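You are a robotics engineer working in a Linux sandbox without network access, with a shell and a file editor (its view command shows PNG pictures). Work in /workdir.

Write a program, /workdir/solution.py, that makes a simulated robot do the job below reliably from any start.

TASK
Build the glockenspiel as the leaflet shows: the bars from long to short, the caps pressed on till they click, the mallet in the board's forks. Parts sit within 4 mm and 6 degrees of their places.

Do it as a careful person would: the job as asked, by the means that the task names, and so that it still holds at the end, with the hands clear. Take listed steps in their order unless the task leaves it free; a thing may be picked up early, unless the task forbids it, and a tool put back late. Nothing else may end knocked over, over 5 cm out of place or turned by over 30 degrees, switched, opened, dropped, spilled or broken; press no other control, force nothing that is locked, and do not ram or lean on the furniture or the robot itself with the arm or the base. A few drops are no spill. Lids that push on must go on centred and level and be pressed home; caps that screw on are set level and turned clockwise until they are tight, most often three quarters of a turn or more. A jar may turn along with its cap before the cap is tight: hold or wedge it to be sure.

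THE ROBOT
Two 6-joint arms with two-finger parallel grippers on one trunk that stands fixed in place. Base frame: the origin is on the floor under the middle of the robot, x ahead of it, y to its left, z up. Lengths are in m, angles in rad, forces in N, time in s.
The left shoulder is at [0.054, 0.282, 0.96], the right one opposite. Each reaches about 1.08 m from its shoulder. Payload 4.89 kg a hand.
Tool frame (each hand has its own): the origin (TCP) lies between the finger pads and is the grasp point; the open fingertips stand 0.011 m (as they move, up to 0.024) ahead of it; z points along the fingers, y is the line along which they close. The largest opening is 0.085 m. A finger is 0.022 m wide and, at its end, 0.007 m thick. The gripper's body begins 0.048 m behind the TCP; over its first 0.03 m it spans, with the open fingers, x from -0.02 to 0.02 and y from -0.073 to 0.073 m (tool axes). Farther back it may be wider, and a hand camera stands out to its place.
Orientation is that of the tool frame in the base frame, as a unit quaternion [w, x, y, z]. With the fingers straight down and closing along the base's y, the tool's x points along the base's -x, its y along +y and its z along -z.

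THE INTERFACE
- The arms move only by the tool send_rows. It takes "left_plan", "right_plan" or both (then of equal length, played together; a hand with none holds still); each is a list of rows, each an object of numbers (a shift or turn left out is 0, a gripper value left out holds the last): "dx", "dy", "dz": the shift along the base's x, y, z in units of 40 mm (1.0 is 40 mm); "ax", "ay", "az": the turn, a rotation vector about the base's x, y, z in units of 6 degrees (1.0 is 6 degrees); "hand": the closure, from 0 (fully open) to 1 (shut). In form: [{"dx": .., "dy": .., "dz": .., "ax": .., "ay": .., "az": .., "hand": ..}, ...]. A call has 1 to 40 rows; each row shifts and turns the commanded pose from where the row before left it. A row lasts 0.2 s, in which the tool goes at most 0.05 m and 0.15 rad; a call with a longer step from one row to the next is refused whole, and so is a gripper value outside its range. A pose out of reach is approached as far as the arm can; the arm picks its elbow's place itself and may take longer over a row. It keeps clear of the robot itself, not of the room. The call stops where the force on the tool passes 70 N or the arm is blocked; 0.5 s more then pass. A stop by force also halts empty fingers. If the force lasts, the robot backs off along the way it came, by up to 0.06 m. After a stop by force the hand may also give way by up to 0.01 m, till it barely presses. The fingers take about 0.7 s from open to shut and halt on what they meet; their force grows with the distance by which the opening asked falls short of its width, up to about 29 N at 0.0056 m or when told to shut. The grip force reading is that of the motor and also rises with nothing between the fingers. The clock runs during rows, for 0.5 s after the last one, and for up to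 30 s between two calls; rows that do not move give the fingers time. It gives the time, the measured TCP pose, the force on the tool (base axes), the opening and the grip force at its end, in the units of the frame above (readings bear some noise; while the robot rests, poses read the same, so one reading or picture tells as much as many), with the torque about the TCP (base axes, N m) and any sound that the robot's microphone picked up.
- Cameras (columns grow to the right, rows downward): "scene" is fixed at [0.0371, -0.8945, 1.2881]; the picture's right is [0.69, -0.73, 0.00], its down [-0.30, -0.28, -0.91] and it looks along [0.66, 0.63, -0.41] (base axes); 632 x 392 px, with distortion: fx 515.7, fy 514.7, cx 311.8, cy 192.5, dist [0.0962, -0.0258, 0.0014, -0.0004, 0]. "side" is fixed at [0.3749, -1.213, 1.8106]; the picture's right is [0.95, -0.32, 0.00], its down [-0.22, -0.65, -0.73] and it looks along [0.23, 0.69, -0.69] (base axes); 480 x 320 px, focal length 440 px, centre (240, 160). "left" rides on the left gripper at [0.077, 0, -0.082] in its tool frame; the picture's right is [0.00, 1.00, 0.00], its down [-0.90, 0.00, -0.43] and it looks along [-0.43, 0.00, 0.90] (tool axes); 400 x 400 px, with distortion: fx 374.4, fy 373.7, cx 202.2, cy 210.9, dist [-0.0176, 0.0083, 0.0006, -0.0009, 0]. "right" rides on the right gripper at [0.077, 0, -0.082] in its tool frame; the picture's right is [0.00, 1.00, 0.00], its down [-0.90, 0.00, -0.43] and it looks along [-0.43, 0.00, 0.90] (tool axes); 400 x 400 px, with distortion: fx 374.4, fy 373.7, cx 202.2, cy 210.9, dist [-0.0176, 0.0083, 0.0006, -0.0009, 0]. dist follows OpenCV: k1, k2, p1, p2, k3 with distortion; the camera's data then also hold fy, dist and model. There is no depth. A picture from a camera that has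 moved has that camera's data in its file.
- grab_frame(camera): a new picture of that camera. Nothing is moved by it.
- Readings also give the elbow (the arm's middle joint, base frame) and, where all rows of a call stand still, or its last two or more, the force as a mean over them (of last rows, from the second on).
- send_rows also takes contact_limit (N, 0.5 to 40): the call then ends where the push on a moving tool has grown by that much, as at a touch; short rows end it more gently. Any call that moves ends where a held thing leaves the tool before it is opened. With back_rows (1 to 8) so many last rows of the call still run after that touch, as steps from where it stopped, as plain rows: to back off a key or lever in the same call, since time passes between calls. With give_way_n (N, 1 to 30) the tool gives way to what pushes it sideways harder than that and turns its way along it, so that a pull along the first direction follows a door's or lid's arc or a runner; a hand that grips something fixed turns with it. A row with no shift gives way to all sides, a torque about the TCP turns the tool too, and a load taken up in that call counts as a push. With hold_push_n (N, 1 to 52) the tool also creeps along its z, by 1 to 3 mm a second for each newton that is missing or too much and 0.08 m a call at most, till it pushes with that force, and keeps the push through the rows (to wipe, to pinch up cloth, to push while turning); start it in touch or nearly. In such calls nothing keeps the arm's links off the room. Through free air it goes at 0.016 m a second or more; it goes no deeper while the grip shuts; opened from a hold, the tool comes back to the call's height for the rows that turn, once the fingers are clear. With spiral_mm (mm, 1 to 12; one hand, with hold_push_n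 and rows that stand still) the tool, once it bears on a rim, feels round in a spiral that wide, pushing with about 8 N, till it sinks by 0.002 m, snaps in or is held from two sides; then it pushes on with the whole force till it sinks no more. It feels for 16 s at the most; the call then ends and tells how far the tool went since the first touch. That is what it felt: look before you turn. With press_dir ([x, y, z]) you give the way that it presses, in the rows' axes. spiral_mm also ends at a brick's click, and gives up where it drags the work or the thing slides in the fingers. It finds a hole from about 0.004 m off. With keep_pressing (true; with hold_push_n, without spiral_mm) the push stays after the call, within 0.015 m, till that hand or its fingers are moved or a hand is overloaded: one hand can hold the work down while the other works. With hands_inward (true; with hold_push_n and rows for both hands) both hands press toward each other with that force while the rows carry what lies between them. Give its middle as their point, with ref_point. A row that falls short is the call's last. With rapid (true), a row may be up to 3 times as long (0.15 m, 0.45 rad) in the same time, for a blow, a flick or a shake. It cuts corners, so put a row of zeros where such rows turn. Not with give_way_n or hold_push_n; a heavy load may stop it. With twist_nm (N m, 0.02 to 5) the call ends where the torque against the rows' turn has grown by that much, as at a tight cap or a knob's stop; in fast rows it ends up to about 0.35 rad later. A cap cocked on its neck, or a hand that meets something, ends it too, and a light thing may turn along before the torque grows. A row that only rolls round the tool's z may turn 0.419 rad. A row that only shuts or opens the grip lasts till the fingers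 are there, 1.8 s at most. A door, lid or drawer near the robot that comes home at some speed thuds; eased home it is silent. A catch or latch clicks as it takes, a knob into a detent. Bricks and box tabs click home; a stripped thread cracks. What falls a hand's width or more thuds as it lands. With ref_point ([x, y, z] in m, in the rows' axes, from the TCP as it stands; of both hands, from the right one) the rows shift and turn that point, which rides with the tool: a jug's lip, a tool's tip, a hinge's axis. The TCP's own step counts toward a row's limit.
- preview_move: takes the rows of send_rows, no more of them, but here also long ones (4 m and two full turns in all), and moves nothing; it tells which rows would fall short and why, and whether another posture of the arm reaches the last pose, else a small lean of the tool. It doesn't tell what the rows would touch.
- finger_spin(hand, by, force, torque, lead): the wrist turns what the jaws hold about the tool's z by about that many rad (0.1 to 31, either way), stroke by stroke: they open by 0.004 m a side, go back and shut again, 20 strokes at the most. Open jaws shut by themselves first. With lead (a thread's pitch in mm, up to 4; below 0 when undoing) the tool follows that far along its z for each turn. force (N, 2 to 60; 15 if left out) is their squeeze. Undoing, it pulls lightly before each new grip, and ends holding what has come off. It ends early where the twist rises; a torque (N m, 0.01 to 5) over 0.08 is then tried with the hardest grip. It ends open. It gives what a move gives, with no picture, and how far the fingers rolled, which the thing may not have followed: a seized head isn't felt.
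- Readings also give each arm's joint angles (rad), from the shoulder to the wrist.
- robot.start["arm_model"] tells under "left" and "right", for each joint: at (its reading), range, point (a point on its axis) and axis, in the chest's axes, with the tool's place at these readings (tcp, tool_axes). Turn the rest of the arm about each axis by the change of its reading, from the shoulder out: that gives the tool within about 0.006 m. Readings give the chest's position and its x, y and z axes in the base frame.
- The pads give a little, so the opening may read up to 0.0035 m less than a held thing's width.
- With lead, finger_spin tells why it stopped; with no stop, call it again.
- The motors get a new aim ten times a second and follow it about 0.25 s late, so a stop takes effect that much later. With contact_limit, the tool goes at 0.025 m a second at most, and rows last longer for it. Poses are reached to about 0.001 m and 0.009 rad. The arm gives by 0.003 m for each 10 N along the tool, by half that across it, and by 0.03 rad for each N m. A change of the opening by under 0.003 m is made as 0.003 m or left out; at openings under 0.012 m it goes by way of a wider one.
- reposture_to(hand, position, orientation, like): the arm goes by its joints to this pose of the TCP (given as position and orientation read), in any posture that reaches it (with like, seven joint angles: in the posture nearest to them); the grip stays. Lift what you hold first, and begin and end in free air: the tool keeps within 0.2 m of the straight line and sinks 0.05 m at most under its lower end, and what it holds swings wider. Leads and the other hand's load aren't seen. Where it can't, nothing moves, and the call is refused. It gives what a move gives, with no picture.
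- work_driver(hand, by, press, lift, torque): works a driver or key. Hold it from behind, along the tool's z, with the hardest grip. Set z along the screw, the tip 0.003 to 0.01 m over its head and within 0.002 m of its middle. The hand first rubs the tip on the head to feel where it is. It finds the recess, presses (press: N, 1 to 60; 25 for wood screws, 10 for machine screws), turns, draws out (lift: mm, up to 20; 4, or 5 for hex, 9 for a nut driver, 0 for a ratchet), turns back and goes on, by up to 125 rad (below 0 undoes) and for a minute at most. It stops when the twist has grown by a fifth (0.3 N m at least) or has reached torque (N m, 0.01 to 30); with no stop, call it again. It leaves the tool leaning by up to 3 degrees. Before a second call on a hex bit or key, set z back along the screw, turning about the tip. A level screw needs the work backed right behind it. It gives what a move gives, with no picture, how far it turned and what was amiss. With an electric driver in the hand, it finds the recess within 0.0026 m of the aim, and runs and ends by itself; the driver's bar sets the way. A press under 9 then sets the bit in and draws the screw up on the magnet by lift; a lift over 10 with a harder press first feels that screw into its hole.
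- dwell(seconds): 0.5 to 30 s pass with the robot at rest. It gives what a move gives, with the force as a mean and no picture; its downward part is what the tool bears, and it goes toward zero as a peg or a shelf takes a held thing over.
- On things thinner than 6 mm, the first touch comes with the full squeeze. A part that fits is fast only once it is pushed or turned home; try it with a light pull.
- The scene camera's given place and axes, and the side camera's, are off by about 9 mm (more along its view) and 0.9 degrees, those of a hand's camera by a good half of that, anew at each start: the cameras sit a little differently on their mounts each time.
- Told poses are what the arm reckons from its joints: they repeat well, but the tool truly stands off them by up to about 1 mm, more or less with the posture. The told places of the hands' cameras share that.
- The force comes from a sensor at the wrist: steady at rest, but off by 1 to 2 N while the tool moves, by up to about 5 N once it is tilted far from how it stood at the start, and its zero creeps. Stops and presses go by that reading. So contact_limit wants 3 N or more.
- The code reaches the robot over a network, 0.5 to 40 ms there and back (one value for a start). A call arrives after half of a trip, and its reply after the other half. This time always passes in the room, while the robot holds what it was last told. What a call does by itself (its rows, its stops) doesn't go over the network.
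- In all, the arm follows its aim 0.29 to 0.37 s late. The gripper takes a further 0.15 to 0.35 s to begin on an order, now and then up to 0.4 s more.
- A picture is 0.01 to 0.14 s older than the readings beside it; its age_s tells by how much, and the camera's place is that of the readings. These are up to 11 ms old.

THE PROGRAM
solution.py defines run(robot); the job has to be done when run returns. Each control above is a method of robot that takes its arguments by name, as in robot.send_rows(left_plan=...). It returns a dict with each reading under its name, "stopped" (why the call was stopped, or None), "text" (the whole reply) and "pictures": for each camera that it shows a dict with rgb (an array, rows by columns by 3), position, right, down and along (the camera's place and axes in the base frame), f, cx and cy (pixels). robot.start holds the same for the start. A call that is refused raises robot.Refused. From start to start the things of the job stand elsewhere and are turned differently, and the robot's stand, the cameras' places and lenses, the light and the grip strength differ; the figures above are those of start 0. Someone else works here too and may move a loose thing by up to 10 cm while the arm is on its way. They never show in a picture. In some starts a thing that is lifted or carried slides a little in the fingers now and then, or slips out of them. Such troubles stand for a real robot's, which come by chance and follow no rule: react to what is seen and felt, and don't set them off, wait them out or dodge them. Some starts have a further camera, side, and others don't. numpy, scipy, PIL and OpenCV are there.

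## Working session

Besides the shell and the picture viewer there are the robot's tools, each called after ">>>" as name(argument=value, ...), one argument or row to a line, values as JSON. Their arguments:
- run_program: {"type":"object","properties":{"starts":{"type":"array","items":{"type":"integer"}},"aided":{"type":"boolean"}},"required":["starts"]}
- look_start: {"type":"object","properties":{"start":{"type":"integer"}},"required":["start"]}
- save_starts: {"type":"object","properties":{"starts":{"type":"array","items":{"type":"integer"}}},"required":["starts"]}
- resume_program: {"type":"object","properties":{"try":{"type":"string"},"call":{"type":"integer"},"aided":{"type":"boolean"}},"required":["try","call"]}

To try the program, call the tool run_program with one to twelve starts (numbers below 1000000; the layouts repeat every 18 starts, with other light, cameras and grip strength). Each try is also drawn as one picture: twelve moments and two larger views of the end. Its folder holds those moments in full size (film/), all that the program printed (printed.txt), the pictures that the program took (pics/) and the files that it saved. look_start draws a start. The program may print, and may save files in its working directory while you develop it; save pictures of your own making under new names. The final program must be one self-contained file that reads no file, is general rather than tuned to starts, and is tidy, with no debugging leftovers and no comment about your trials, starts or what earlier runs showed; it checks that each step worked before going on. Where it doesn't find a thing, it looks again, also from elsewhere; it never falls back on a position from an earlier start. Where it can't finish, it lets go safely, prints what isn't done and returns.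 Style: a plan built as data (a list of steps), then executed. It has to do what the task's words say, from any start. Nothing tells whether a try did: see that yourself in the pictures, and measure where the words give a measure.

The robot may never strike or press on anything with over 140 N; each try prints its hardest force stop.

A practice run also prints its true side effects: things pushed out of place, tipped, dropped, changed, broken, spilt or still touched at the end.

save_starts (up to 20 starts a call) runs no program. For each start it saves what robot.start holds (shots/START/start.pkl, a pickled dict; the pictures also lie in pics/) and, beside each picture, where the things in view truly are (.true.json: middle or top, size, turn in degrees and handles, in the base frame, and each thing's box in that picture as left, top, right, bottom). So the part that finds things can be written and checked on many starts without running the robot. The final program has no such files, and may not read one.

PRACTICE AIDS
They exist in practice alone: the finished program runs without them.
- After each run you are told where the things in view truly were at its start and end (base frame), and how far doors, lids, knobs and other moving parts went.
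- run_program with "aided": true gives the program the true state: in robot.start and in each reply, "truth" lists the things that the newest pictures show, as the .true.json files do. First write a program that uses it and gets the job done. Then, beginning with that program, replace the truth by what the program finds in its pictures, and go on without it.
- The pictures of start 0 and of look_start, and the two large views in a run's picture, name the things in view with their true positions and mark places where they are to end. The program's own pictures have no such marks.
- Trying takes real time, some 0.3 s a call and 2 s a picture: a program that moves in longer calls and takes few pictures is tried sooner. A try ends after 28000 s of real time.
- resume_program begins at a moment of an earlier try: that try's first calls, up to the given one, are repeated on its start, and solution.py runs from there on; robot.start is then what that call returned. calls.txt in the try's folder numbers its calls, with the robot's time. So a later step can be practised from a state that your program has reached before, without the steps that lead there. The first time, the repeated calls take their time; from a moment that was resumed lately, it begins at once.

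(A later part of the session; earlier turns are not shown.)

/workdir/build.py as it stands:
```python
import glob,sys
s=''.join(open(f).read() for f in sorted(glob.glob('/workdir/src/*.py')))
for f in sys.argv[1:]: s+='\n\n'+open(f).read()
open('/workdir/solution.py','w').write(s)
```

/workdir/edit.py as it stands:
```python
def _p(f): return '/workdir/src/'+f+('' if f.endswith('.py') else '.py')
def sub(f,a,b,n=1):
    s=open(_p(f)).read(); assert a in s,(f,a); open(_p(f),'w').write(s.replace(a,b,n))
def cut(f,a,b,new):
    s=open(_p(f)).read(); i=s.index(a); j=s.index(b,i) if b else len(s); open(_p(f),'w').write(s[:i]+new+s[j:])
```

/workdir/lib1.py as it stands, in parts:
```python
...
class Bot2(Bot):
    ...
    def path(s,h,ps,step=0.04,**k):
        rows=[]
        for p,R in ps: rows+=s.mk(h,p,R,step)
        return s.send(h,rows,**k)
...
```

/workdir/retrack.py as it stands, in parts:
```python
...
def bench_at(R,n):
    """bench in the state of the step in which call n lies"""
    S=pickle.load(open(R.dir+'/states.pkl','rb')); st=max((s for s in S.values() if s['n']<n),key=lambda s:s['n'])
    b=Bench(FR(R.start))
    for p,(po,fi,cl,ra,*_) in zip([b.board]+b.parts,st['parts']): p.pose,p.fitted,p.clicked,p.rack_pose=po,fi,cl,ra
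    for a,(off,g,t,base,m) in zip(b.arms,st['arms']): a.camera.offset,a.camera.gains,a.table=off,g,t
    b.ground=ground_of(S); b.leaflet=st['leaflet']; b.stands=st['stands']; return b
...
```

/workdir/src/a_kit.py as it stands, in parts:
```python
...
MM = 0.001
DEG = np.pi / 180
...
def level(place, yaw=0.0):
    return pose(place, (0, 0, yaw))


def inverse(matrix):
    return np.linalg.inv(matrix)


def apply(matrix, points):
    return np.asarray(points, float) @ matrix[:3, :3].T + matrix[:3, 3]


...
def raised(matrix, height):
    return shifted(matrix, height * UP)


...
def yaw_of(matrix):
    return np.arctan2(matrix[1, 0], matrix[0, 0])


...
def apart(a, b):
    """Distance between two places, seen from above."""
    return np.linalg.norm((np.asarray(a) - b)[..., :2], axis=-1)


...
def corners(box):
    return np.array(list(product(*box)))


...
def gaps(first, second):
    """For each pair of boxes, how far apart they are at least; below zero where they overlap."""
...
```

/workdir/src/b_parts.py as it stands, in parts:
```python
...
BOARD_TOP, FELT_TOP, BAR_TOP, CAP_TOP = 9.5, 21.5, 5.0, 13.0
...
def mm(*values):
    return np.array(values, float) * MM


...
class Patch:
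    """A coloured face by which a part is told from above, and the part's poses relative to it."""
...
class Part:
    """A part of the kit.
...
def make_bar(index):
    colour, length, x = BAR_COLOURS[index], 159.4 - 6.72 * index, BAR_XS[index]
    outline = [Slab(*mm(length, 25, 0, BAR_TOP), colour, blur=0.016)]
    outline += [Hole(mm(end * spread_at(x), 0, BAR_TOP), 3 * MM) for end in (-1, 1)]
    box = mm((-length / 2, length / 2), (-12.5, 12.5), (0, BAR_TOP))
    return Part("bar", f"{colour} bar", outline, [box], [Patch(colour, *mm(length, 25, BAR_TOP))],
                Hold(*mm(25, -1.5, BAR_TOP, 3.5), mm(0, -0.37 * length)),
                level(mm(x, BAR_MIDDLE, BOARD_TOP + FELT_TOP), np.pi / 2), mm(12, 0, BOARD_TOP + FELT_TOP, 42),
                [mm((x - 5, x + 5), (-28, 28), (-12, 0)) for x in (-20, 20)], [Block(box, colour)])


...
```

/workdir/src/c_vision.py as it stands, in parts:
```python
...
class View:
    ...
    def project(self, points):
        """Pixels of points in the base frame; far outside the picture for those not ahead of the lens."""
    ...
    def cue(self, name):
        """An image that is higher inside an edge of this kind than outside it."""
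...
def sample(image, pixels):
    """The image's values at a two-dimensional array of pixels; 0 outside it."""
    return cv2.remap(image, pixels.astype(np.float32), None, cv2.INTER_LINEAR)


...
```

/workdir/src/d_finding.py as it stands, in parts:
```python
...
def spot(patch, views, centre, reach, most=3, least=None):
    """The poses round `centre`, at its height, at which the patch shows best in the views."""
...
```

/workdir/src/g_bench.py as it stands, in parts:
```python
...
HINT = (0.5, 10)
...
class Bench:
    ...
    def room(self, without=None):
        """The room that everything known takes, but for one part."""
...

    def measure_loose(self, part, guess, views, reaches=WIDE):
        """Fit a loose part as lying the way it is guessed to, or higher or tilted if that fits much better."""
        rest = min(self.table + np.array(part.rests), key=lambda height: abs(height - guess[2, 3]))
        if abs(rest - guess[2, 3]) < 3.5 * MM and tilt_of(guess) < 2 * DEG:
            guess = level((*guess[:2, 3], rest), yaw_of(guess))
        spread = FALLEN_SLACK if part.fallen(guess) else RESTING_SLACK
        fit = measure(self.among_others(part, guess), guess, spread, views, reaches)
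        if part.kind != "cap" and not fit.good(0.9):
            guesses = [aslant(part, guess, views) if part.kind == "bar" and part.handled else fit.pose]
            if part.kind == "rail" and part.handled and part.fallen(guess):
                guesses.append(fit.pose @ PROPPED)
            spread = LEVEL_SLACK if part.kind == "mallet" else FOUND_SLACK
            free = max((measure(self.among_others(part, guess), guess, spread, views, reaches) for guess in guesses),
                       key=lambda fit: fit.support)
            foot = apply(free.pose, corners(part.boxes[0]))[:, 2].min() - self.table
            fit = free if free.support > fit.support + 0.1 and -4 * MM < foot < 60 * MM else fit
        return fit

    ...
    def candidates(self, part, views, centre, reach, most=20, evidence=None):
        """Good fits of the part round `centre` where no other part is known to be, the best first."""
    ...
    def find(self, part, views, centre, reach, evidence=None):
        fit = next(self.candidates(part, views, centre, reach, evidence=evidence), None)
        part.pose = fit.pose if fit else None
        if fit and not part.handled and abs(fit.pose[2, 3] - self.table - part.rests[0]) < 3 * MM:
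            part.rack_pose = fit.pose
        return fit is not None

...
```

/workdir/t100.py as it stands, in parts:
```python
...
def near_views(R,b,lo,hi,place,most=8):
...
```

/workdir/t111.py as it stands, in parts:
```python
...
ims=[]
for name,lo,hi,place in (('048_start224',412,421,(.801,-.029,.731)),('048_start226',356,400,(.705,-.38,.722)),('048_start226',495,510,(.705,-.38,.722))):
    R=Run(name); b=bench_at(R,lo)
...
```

View /workdir/v/a.png

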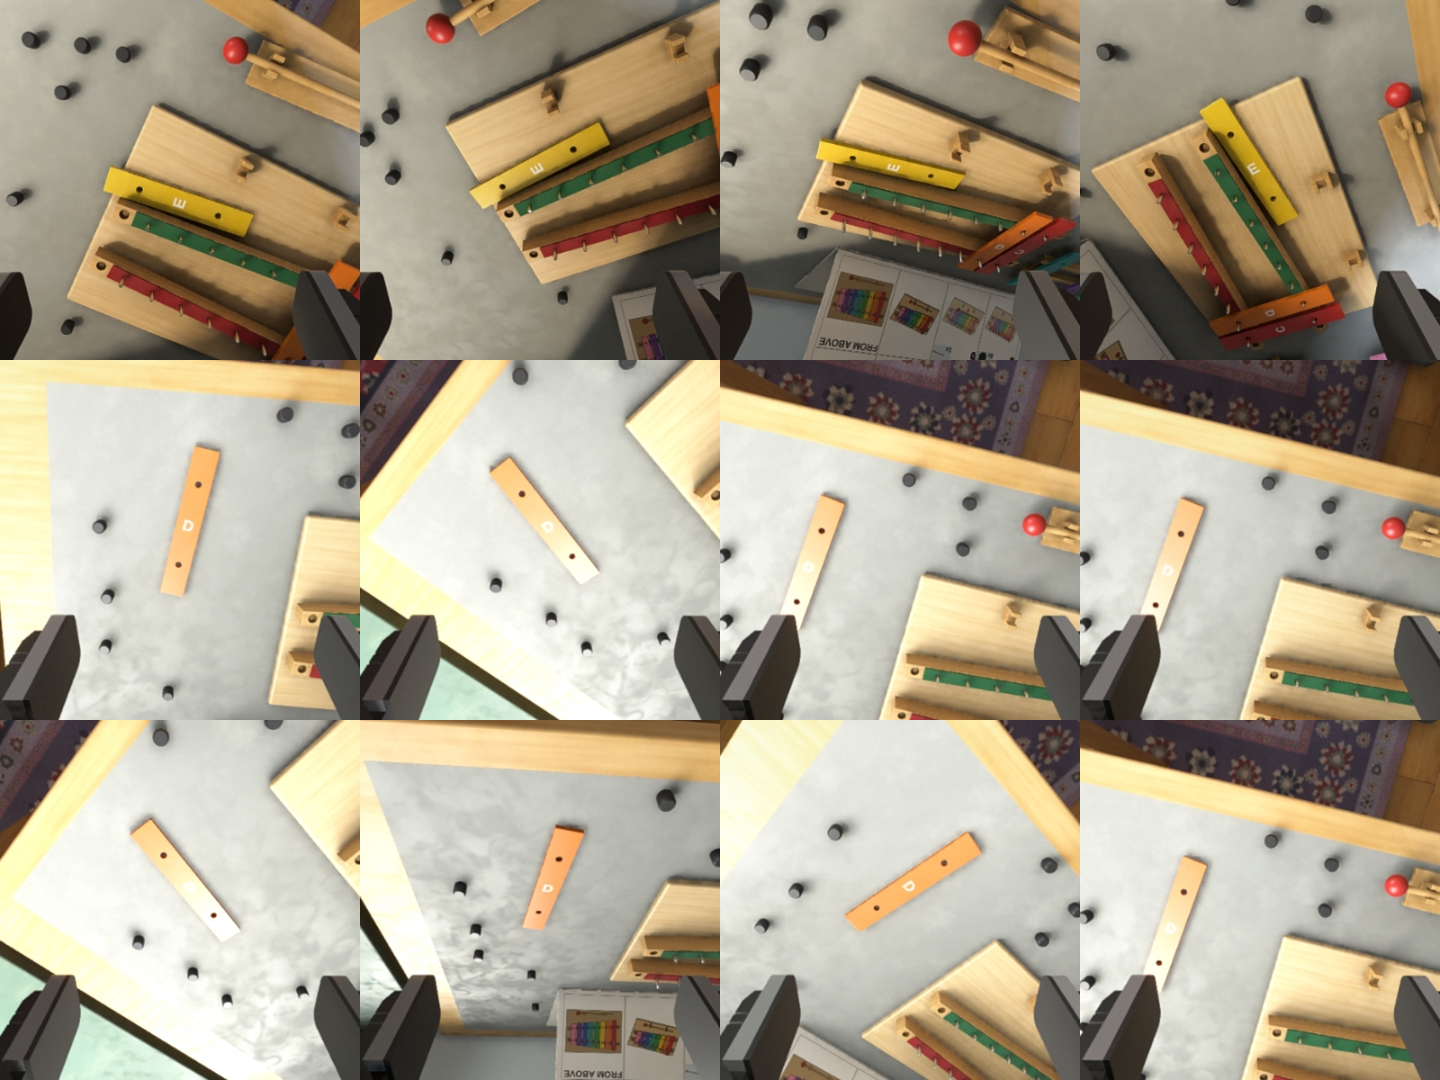

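```bash
cd /workdir && sed -n '/^def ramp/,/^def told_pose/p' src/c_vision.py; sed -n '/^class Slab/,/^class Hole/p' src/a_kit.py; sed -n 2361,2420p runs/048_start226/log.txt | grep -v "aslant\|seek" | cut -c1-150 | head -20
```

```text
def ramp(values, low, high):
    return np.clip((values - low) / (high - low), 0, 1)


def grey_balance(pictures):
    """Channel gains that make the greyish parts of these pictures grey."""
    pixels = np.vstack([picture["rgb"][::3, ::3].reshape(-1, 3) for picture in pictures]).astype(np.float32)
    pixels = pixels[(pixels.min(1) > 50) & (pixels.max(1) < 245)]
    gains = np.ones(3, np.float32)
    for limit in (0.25, 0.15, 0.1):
        scaled = pixels * gains
        grey = pixels[np.ptp(scaled, axis=1) < limit * scaled.max(1)]
        if len(grey):
            middle = np.median(grey / grey.mean(1, keepdims=True), axis=0)
            gains = 1 / middle
    return gains


@dataclass
class Camera:
    """What is learnt about a camera: its true pose relative to the told one, and its colour cast."""
    offset: np.ndarray = field(default_factory=pose)
    gains: np.ndarray = field(default_factory=lambda: np.ones(3, np.float32))


class View:
    """A picture. `free` masks the pixels that nothing close to the lens hides."""

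    def __init__(self, picture, camera):
        self.picture, self.camera = picture, camera
        self.told = told_pose(picture)
        self.focal = np.array([picture["f"], picture.get("fy", picture["f"])])
        self.middle = np.array([picture["cx"], picture["cy"]])
        self.dist = picture.get("dist", np.zeros(5))
        self.free = np.ones(picture["rgb"].shape[:2], np.float32)
        self.cues = {}

    @property
    def pose(self):
        return self.told @ self.camera.offset

    @property
    def eye(self):
        return self.pose[:3, 3]

    def project(self, points):
        """Pixels of points in the base frame; far outside the picture for those not ahead of the lens."""
        local = apply(inverse(self.pose), points)
        flat = np.clip(local[..., :2] / np.maximum(local[..., 2:], 1e-4), -1.2, 1.2)
        x, y = flat[..., 0], flat[..., 1]
        k1, k2, p1, p2, k3 = self.dist
        r2 = x * x + y * y
        radial = 1 + r2 * (k1 + r2 * (k2 + r2 * k3))
        bent = np.stack([x * radial + 2 * p1 * x * y + p2 * (r2 + 2 * x * x),
                         y * radial + p1 * (r2 + 2 * y * y) + 2 * p2 * x * y], -1)
        return bent * self.focal + self.middle

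    def rays(self, pixels):
        """Directions in the base frame along which these pixels look."""
        flat = (pixels - self.middle) / self.focal
        flat /= 1 + self.dist[0] * np.sum(flat ** 2, axis=1, keepdims=True)
        return unit(np.c_[flat, np.ones(len(flat))]) @ self.pose[:3, :3].T

    def behind(self, room):
        """This view, less the pixels that these boxes hide."""
        rows, columns = self.free.shape
        pixels = np.stack(np.meshgrid(np.arange(0.5, columns, 2), np.arange(0.5, rows, 2)), -1)
        mask = hidden(self.eye + self.rays(pixels.reshape(-1, 2)), self.eye, room).reshape(pixels.shape[:2])
        view = copy(self)
        view.free = self.free * (1 - cv2.resize(cv2.dilate(np.uint8(mask), np.ones((3, 3))), (columns, rows)))
        return view

    @cached_property
    def rgb(self):
        return np.float32(self.picture["rgb"]) / 255 * self.camera.gains

    @cached_property
    def linear(self):
        """The picture in linear light, in which blurred edges keep their places."""
        return self.rgb ** 2.2

    @cached_property
    def hsv(self):
        levelled = np.minimum(self.rgb, self.camera.gains.min())  # what is overexposed has no colour cast
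        return cv2.split(cv2.cvtColor(cv2.GaussianBlur(levelled, (0, 0), 0.7), cv2.COLOR_RGB2HSV))

    @cached_property
    def gradient(self):
        """How fast the logarithm of each colour changes, along the rows and the columns."""
        image = np.log(cv2.GaussianBlur(self.rgb, (0, 0), 0.9) + 0.05)
        return [cv2.Sobel(image, -1, *order) / 8 for order in ((1, 0), (0, 1))]

    def cue(self, name):
        """An image that is higher inside an edge of this kind than outside it."""
        if name not in self.cues:
            hue, saturation, value = self.hsv
            if name in COLOURS:
                middle, half, low, high = COLOURS[name]
                if name in PALE_COLOURS:
                    saturation = saturation * (1 + 1.5 * ramp(value / self.camera.gains.min(), 0.97, 1))
                off = np.abs((hue - middle + 180) % 360 - 180)
                image = ramp(half - off, -4, 4) * ramp(saturation, low, high) * ramp(value, 0.04, 0.1)
            elif name.startswith("not "):
                image = 1 - self.cue(name[4:])
            elif name.startswith("thin "):
                red, green, _ = cv2.split(np.log(cv2.GaussianBlur(self.rgb, (0, 0), 0.7) + 0.05))
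                tinge = red - green if name == "thin red" else green - red
                ridge = cv2.morphologyEx(tinge, cv2.MORPH_TOPHAT, np.ones((7, 7)))
                image = np.maximum(self.cue(name[5:]), ramp(ridge, 0.03, 0.13))
            elif name == "warm":  # wood is lighter than the table, so what is overexposed counts too
                red, _, blue = cv2.split(cv2.GaussianBlur(self.rgb, (0, 0), 0.7) + 0.02)
                glare = ramp(cv2.dilate(red, np.ones((3, 3))) / self.camera.gains[0], 0.87, 0.97)
                image = np.maximum(2.5 * np.log(red / blue), 1.8 * glare - 1)
            elif name == "sheen":
                image = ramp(self.linear.min(2) / np.clip(np.median(self.linear), 0.02, 0.33), 0.4, 0.8)
            elif name == "black":
                shade = value / (cv2.medianBlur(np.uint8(np.clip(value, 0, 1) * 255), 61) / 255 + 0.01)
                image = ramp(-shade, -0.8, -0.3) * ramp(-saturation * shade, -0.27, -0.17)
            else:
                image = -1.5 * np.log(value + 0.04)
            self.cues[name] = image.astype(np.float32)
        return self.cues[name]


def told_pose(picture):
class Slab:
    """The silhouette of a flat box with bevelled edges.

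    With `blur` (rad), its sides are shiny and take on other colours. Where one shows, both its edges count,
    or neither if they lie closer together than that.
    """
    length: float
    width: float
    bottom: float
    top: float
    cue: str
    bevel: float = 0.0
    blur: float = 0.0

    def edges(self, eye):
        half = np.array([self.length, self.width, 0]) / 2
        inset = np.array([1, 0, 0, 1]) * self.bevel
        height = np.array([self.top, self.top - self.bevel, self.bottom + self.bevel, self.bottom])
        for axis, sign in product((0, 1), (-1, 1)):
            outward, along = sign * np.eye(3)[axis], np.eye(3)[1 - axis] * (half - MM - self.bevel)
            angle = np.arctan2(half[axis] - inset - sign * eye[axis], eye[2] - height)
            outmost = angle.argmax()
            strip = angle[outmost] - angle[0]
            if strip < 0.002 or not self.blur:
                edges = {outmost: self.cue}
            else:
                edges = {0: "any", outmost: "any"} if strip > self.blur else {}
            for edge, cue in edges.items():
                middle = outward * (half - inset[edge]) + UP * height[edge]
                yield line(middle - along, middle + along, outward, cue)


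@dataclass
class Block:
    """The silhouette of a box from any side: the edges between a face that is seen and one that isn't."""
    box: np.ndarray
    cue: str

    def edges(self, eye):
        faces = [(axis, self.box[axis, end], np.eye(3)[axis] * (2 * end - 1)) for axis in range(3) for end in (0, 1)]
        seen = [(eye - place) @ outward > 0 for _, place, outward in faces]
        for (first, first_seen), (second, second_seen) in product(zip(faces, seen), repeat=2):
            if first[0] != second[0] and first_seen and not second_seen:
                ends = self.box + (MM, -MM)
                ends[first[0]], ends[second[0]] = first[1], second[1]
                yield line(*ends.T, unit(first[2] + second[2]), self.cue)


@dataclass
class Hole:
   #355 travel r n10  t741 [ 770.5 -389.9  774. ] F [1.7, -1.4, -0.9] w24.9   
   #356 set_down r n1 {'contact_limit': 5.0} t743 [ 768.7 -390.8  748.4] F [2.6, -1.1, 0.1] w24.9   
   #357 release r n1  t744 [ 768.7 -390.6  747.3] F [1.6, -1.3, -0.6] w32.1   
   #358 release r n4  t745 [ 769.  -390.9  797.7] F [2.2, -1.3, -1.6] w32.1   
   #359 travel r n1  t746 [ 769.2 -391.1  807.5] F [1.8, -1.0, -0.9] w32.1   
   #360 travel r n7  t748 [ 700.6 -380.6  960.5] F [-0.9, -0.7, 1.0] w85.2   
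   #362 travel r n9  t752 [ 673.6 -347.8  956.6] F [0.5, -1.4, 0.5] w85.2   
   #364 travel r n11  t756 [ 633.6 -291.8  960.4] F [-0.6, -1.1, 0.7] w85.2   
  fit candidates orange bar [365] (533.8 -498.2 722.9|y75.5 t64.4) d (-0.80 -0.12 0.17|-0.24 -0.04 -0.18) sup 0.57 n39
```

```bash
cd /workdir && grep -n -A14 "^COLOURS" src/c_vision.py; cat > t114.py <<'E'
from t100 import *
R=Run('048_start226'); place=np.array((.705,-.38,.722))
b=bench_at(R,365); part=b.bars[1]; part.handled=True; b.busy=b.arms[1]
print(b.arms[1].camera.gains)
for v in near_views(R,b,356,400,place,8)+near_views(R,b,495,510,place,8):
    T=level((.705,-.38,.7245),171*DEG); px=v.project(apply(T,mm(*[(x,8,0) for x in (-65,-30,0,30,65)])))
    print(v.n,[ '%.0f/%.2f/%.2f'%tuple(sample(c,p[None,None])[0,0] for c in v.hsv) for p in px],np.round(sample(v.cue('orange'),px[None])[0],1),'spot',[int(apart(g[:3,3],place)*1000) for g in spot(part.patches[0],[v],np.r_[place[:2],b.table],0.25,20)],'fit %.2f'%b.measure_loose(part,raised(T,-.005),[v]).support)
for lo,hi in((502,507),):
    vs=near_views(R,b,lo,hi,place,3); part.pose=None
    for f in b.candidates(part,vs,place,0.25,evidence=HINT): print(fmt(f.pose),'%.2f'%f.support,f.count)
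E
python3 t114.py; grep -n "#50[0-9] \|TROUBLE #5" runs/048_start226/log.txt | cut -c1-120
```

```text
6:COLOURS = {
7-    "red": (-2, 13, 0.25, 0.45), "orange": (22, 9, 0.45, 0.62), "yellow": (54, 13, 0.12, 0.28),
8-    "green": (130, 28, 0.18, 0.32), "teal": (180, 18, 0.2, 0.38), "blue": (222, 16, 0.28, 0.45),
9-    "purple": (273, 18, 0.18, 0.32), "pink": (318, 29, 0.07, 0.17), "wood": (36, 19, 0.12, 0.27),
10-}
11-PALE_COLOURS = ("yellow", "pink")  # overexposure washes these out
12-
13-
14-def ramp(values, low, high):
15-    return np.clip((values - low) / (high - low), 0, 1)
16-
17-
18-def grey_balance(pictures):
19-    """Channel gains that make the greyish parts of these pictures grey."""
20-    pixels = np.vstack([picture["rgb"][::3, ::3].reshape(-1, 3) for picture in pictures]).astype(np.float32)
[0.98160917 0.984127   1.0384616 ]
361 ['36/0.32/0.98', '31/0.42/0.98', '32/0.48/0.98', '32/0.53/0.98', '32/0.53/0.98'] [0.  0.  0.1 0.2 0.2] spot [] fit 0.99
363 ['241/0.00/0.98', '53/0.12/0.98', '42/0.24/0.98', '36/0.37/0.98', '35/0.45/0.98'] [0. 0. 0. 0. 0.] spot [] fit 1.00
365 ['5/0.12/0.54', '60/0.05/0.98', '48/0.14/0.98', '38/0.28/0.98', '35/0.38/0.98'] [0. 0. 0. 0. 0.] spot [288, 165, 176, 201] fit 1.00
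393 ['348/0.07/0.42', '45/0.09/0.98', '38/0.17/0.98', '34/0.30/0.98', '33/0.40/0.97'] [0. 0. 0. 0. 0.] spot [291, 278, 165, 179] fit 1.00
399 ['34/0.48/0.98', '34/0.49/0.98', '34/0.50/0.98', '34/0.52/0.98', '34/0.51/0.98'] [0.  0.  0.  0.1 0. ] spot [] fit 1.00
367 ['35/0.47/0.98', '34/0.48/0.98', '35/0.50/0.98', '34/0.52/0.98', '34/0.52/0.98'] [0. 0. 0. 0. 0.] spot [244, 288] fit 1.00
395 ['38/0.49/0.98', '38/0.48/0.98', '38/0.47/0.98', '38/0.49/0.98', '37/0.49/0.98'] [0. 0. 0. 0. 0.] spot [219, 265, 244, 241, 181, 241, 250, 292] fit 1.00
507 ['209/0.00/0.98', '179/0.00/0.98', '59/0.12/0.98', '42/0.26/0.98', '37/0.39/0.98'] [0. 0. 0. 0. 0.] spot [] fit 1.00
505 ['28/0.34/0.98', '27/0.38/0.98', '27/0.43/0.97', '27/0.47/0.98', '27/0.52/0.98'] [0.  0.  0.  0.1 0.4] spot [4] fit 1.00
503 ['31/0.54/0.98', '31/0.55/0.98', '32/0.54/0.98', '32/0.55/0.98', '32/0.56/0.98'] [0.2 0.3 0.2 0.2 0.2] spot [230, 1, 262] fit 0.98
495 ['10/0.27/0.27', '61/0.05/0.98', '49/0.14/0.98', '37/0.29/0.98', '35/0.38/0.98'] [0. 0. 0. 0. 0.] spot [166, 190, 288] fit 1.00
497 ['36/0.47/0.98', '36/0.46/0.98', '36/0.47/0.98', '35/0.52/0.98', '37/0.47/0.98'] [0. 0. 0. 0. 0.] spot [241, 289] fit 1.00
3516:   #500 travel r n7  t1038 [ 843.5 -522.1  960.5] F [-0.7, 0.4, 1.0] w85.2   
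3557:   #502 travel r n9  t1042 [ 657.9 -426.   951. ] F [1.2, -0.2, 0.5] w85.2   
3558:   #504 travel r n9  t1044 [ 555.3 -390.   907.2] F [3.7, -1.3, -1.0] w85.2   
3559:   #506 travel r n9  t1047 [ 659.4 -332.4  950.7] F [-0.4, -0.8, -1.1] w85.2   
3570:   #508 travel r n13  t1052 [662.1 -94.9 960.5] F [-0.6, -1.5, 0.2] w85.2   
```

```bash
cd /workdir && sed -n '/^def find_edges/,/^def slack/p' src/c_vision.py
```

```text
def find_edges(view, pixels, normals, cue, reach):
    """How far out along each normal the edge lies (pixels), whether one is there, and whether it could be seen."""
    steps = np.arange(-reach - 2, reach + 2.01, 0.5)
    track = pixels[:, None] + steps[None, :, None] * normals[:, None]
    sideways = normals[:, None, ::-1] * (1, -1)

    def profile(image):
        return sum(sample(image, track + k * sideways) for k in (-1, 0, 1)) / 3

    colour, inside, clear = profile(view.linear), profile(view.cue(cue)), sample(view.free, track) > 0.99
    change = np.linalg.norm(colour[:, 2:] - colour[:, :-2], axis=2)
    strength = change[:, 3:-3]
    contrast, drop = 3.5 * strength / (colour.mean(2)[:, 4:-4] + 0.02), inside[:, 1:-7] - inside[:, 7:-1]
    if cue == "any":
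        drop = contrast
    elif cue in COLOURS and reach <= 5:  # the edge stays where a sheen washes the colour out or the ground shares it
        own = np.maximum(inside, profile(view.cue("sheen")))[:, 1:-7]
        drop = np.maximum(drop, own * np.minimum(contrast, 0.6))
    steps = steps[4:-4]
    usable = clear[:, :-8] & clear[:, 8:]
    score = usable * np.clip(drop, 0, 1) * strength ** 0.3 * np.exp(-0.5 * (steps / reach) ** 2)
    rows, best = np.arange(len(pixels)), score.argmax(1)
    around = np.arange(-2, 3)
    weights = change[rows[:, None], best[:, None] + 3 + around] ** 3 + 1e-9
    offset = steps[best] + 0.5 * weights @ around / weights.sum(1)
    visible = usable[:, len(steps) // 2]
    return offset, visible & (drop[rows, best] > 0.25) & (score[rows, best] > 0), visible


@dataclass
class Sighting:
    """The edges of one outline that were found in one view."""
    points: np.ndarray
    normals: np.ndarray
    pixels: np.ndarray
    weights: np.ndarray
    visible: float

    def misses(self, view, frame):
        return np.sum((self.pixels - view.project(apply(frame, self.points))) * self.normals, axis=1)

    def hits(self, view, frame):
        """The weights of the edges that lie on the outline, within about a pixel or half a millimetre."""
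        half_mm = 0.5 * MM * view.focal[0] / np.linalg.norm(apply(frame, self.points) - view.eye, axis=1)
        return self.weights[np.abs(self.misses(view, frame)) < np.maximum(1.2, half_mm)]

    def slopes(self, view, frame):
        """How the outline moves across its edges with small moves of the part and of the camera."""
        places = apply(frame, self.points)
        at = view.project(places)
        slope = np.stack([np.sum((view.project(places + 1e-5 * axis) - at) * self.normals, axis=1)
                          for axis in np.eye(3)], axis=1) / 1e-5
        by_part, by_camera = slope @ frame[:3, :3], -slope @ view.pose[:3, :3]
        return (np.c_[by_part, np.cross(self.points, by_part)],
                np.c_[by_camera, np.cross(apply(inverse(view.pose), places), by_camera)])


def sight(view, outline, frame, reach):
    """Seek the outline's edges within `reach` pixels; those with no cue of their own only from close by."""
    eye = apply(inverse(frame), view.eye)
    by_cue = {}
    for shape in outline:
        for *edge, cue in shape.edges(eye):
            if len(edge[0]) and (cue != "any" or reach <= 5):
                by_cue.setdefault(cue, []).append(edge)
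    found, visible_weight = [(np.zeros((0, 3)), np.zeros((0, 2)), np.zeros((0, 2)), np.zeros(0))], 0
    for cue, edges in by_cue.items():
        points, directions, outwards = (np.vstack(column) for column in zip(*edges))
        pixels = view.project(apply(frame, points))
        along = view.project(apply(frame, points + 1e-4 * directions)) - pixels
        outward = view.project(apply(frame, points + 1e-4 * outwards)) - pixels
        normals = unit(along)[:, ::-1] * (1, -1)
        normals *= np.sign(np.sum(normals * outward, axis=1))[:, None]
        offset, there, visible = find_edges(view, pixels, normals, cue, reach)
        weights = np.minimum(1, np.linalg.norm(along, axis=1) * EDGE_STEP / 1e-4 / 5)
        found.append([column[there] for column in (points, normals, pixels + offset[:, None] * normals, weights)])
        visible_weight += weights[visible].sum()
    return Sighting(*(np.concatenate(column) for column in zip(*found)), visible_weight)


def slack(shift, turn):
```

```bash
cd /workdir && cat > /tmp/e.py <<'E'
import sys; sys.path.insert(0,'/workdir')
from edit import *
sub('b_parts','''    return Part("bar", f"{colour} bar", outline, [box], [Patch(colour, *mm(length, 25, BAR_TOP))],
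''','''    cues = [colour, "wood"] if colour == "orange" else [colour]  # overexposed, orange looks like wood
    return Part("bar", f"{colour} bar", outline, [box], [Patch(cue, *mm(length, 25, BAR_TOP)) for cue in cues],
''')
sub('g_bench','''            guess = level((*guess[:2, 3], rest), yaw_of(guess))
''','''            if part.kind == "bar" and rest < self.table + 15 * MM and self.over_board(guess[:3, 3]):
                rest = self.table + BOARD_TOP * MM
            guess = level((*guess[:2, 3], rest), yaw_of(guess))
''')
sub('g_bench','''            foot = apply(free.pose, corners(part.boxes[0]))[:, 2].min() - self.table
            fit = free if free.support > fit.support + 0.1 and -4 * MM < foot < 60 * MM else fit
''','''            over_table, *from_others = gaps(part.room(free.pose), self.room(without=part)).min(0)
            borne = over_table > -4 * MM and min(over_table, *from_others) < 14 * MM
            fit = free if borne and free.support > fit.support + 0.1 else fit
''')
sub('g_bench','''    def measure_loose(self''','''    def over_board(self, place):
        return np.all(np.abs(apply(inverse(self.board.pose), place)[:2]) < self.board.boxes[0][:2, 1])

    def measure_loose(self''')
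E
python3 /tmp/e.py; cat > t114.py <<'E'
from t100 import *
import time
R=Run('048_start226'); place=np.array((.705,-.38,.722))
b=bench_at(R,365); part=b.bars[1]; part.handled=True; b.busy=b.arms[1]
V=near_views(R,b,356,400,place,8)
for vs in [[v] for v in V]+[V[:3],near_views(R,b,502,507,place,3)]:
    part.pose=None; t=time.process_time()
    print([v.n for v in vs],[(fmt(f.pose),'%.2f'%f.support,f.count) for f in b.candidates(part,vs,place,0.25)][:2],'%.1fs'%(time.process_time()-t))
R=Run('048_start224'); place=np.array((.801,-.029,.731)); b=bench_at(R,418); part=b.bars[2]; part.handled=True; part.pose=None
vs=near_views(R,b,413,418,place,3); b.busy=b.arms[vs[0].camera is b.arms[1].camera]; b.find(part,vs,place,.25); print(fmt(part.pose),b.table)
E
python3 t114.py;  timeout 500 python3 t109.py | grep -v "tracked\|shift" | cut -c1-170
```

```text
[361] [('(701.7 -380.5 731.2 | yaw 170.75 tilt 0.00)', '0.92', 191)] 3.4s
[363] [('(701.1 -376.1 731.3 | yaw 170.73 tilt 0.00)', '0.88', 116)] 9.1s
[365] [('(705.9 -380.7 719.3 | yaw 170.75 tilt 0.00)', '1.00', 169)] 7.1s
[393] [('(825.4 -184.2 759.2 | yaw 88.80 tilt 67.78)', '0.85', 60)] 12.4s
[399] [('(706.0 -379.4 719.3 | yaw 170.66 tilt 0.00)', '1.00', 119), ('(698.3 -383.4 731.3 | yaw 170.65 tilt 0.00)', '0.88', 106)] 5.6s
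[367] [('(705.4 -379.2 719.3 | yaw 170.70 tilt 0.00)', '1.00', 119), ('(697.9 -383.2 731.3 | yaw 170.65 tilt 0.01)', '0.88', 106)] 6.0s
[395] [('(706.2 -379.5 719.3 | yaw 170.78 tilt 0.00)', '1.00', 119), ('(693.4 -386.3 731.3 | yaw 170.78 tilt 0.00)', '0.88', 106)] 8.4s
[361, 363, 365] [('(705.9 -380.4 719.2 | yaw 170.84 tilt 0.01)', '1.00', 506)] 10.8s
[507, 505, 503] [('(706.2 -380.1 719.5 | yaw 170.73 tilt 1.21)', '0.99', 367)] 6.0s
(799.7 -29.1 729.4 | yaw 98.20 tilt 0.00) 0.7198938395480994
045_start209 blue bar 3 [0.809, 0.041, 0.762] -87.0 43 -> (809.9 39.6 759.5 | yaw 3.69 tilt 47.05) 3.4s
045_start214 teal bar 3 [0.807, -0.009, 0.762] -92.0 45 -> (807.7 -7.4 759.5 | yaw -1.58 tilt 46.00) 0.9s
045_start207 mallet 3 [0.742, -0.019, 0.755] -113.0 38 -> (742.6 -19.8 755.2 | yaw -113.10 tilt 15.49) 1.5s
045_start207 mallet 3 [0.742, -0.019, 0.755] -113.0 38 -> (742.7 -19.8 755.0 | yaw -113.05 tilt 15.49) 1.6s
045_start225 yellow bar 3 [0.771, -0.334, 0.722] 89.0 0 -> (771.1 -334.3 720.8 | yaw 179.19 tilt 0.45) 1.9s
045_start225 yellow bar 3 [0.77, -0.334, 0.722] 89.0 0 -> (770.1 -334.7 720.9 | yaw 178.96 tilt 0.75) 1.8s
045_start211 blue bar 3 [0.786, 0.261, 0.722] -87.0 0 -> (785.4 261.6 719.7 | yaw 2.44 tilt 0.49) 1.9s
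045_start211 blue bar 3 [0.787, 0.255, 0.722] -89.0 0 -> (786.5 254.7 719.6 | yaw 0.65 tilt 0.63) 1.5s
045_start202 pink bar 3 [0.792, 0.094, 0.722] -90.0 0 -> (792.5 92.6 717.4 | yaw 0.35 tilt 0.35) 1.9s
045_start211 pink bar 3 [0.73, 0.207, 0.747] -89.0 16 -> (730.3 206.6 744.8 | yaw -177.54 tilt 15.35) 2.2s
045_start213 green bar 3 [0.911, -0.029, 0.762] -106.0 38 -> (910.2 -27.8 760.0 | yaw 163.95 tilt 38.84) 2.3s
045_start213 green bar 3 [0.911, -0.031, 0.763] -57.0 90 -> (911.3 -28.7 764.4 | yaw 164.48 tilt 90.24) 2.3s
044_start225 green bar 3 [0.924, 0.117, 0.73] -138.0 7 -> (923.9 116.0 726.1 | yaw 132.53 tilt 4.81) 3.0s
044_start202 yellow bar 3 [0.753, 0.074, 0.728] 90.0 153 -> (753.0 71.7 721.1 | yaw 0.31 tilt 26.58) 4.8s
```

```bash
cd /workdir && awk 'length>120' src/*.py; python3 build.py d_log.py && rm -rf src_bak_ctx10a && cp -r src src_bak_ctx10a; df -h /workdir | tail -1
```

```text
/dev/vda        252G   11G   71G  14% /
```

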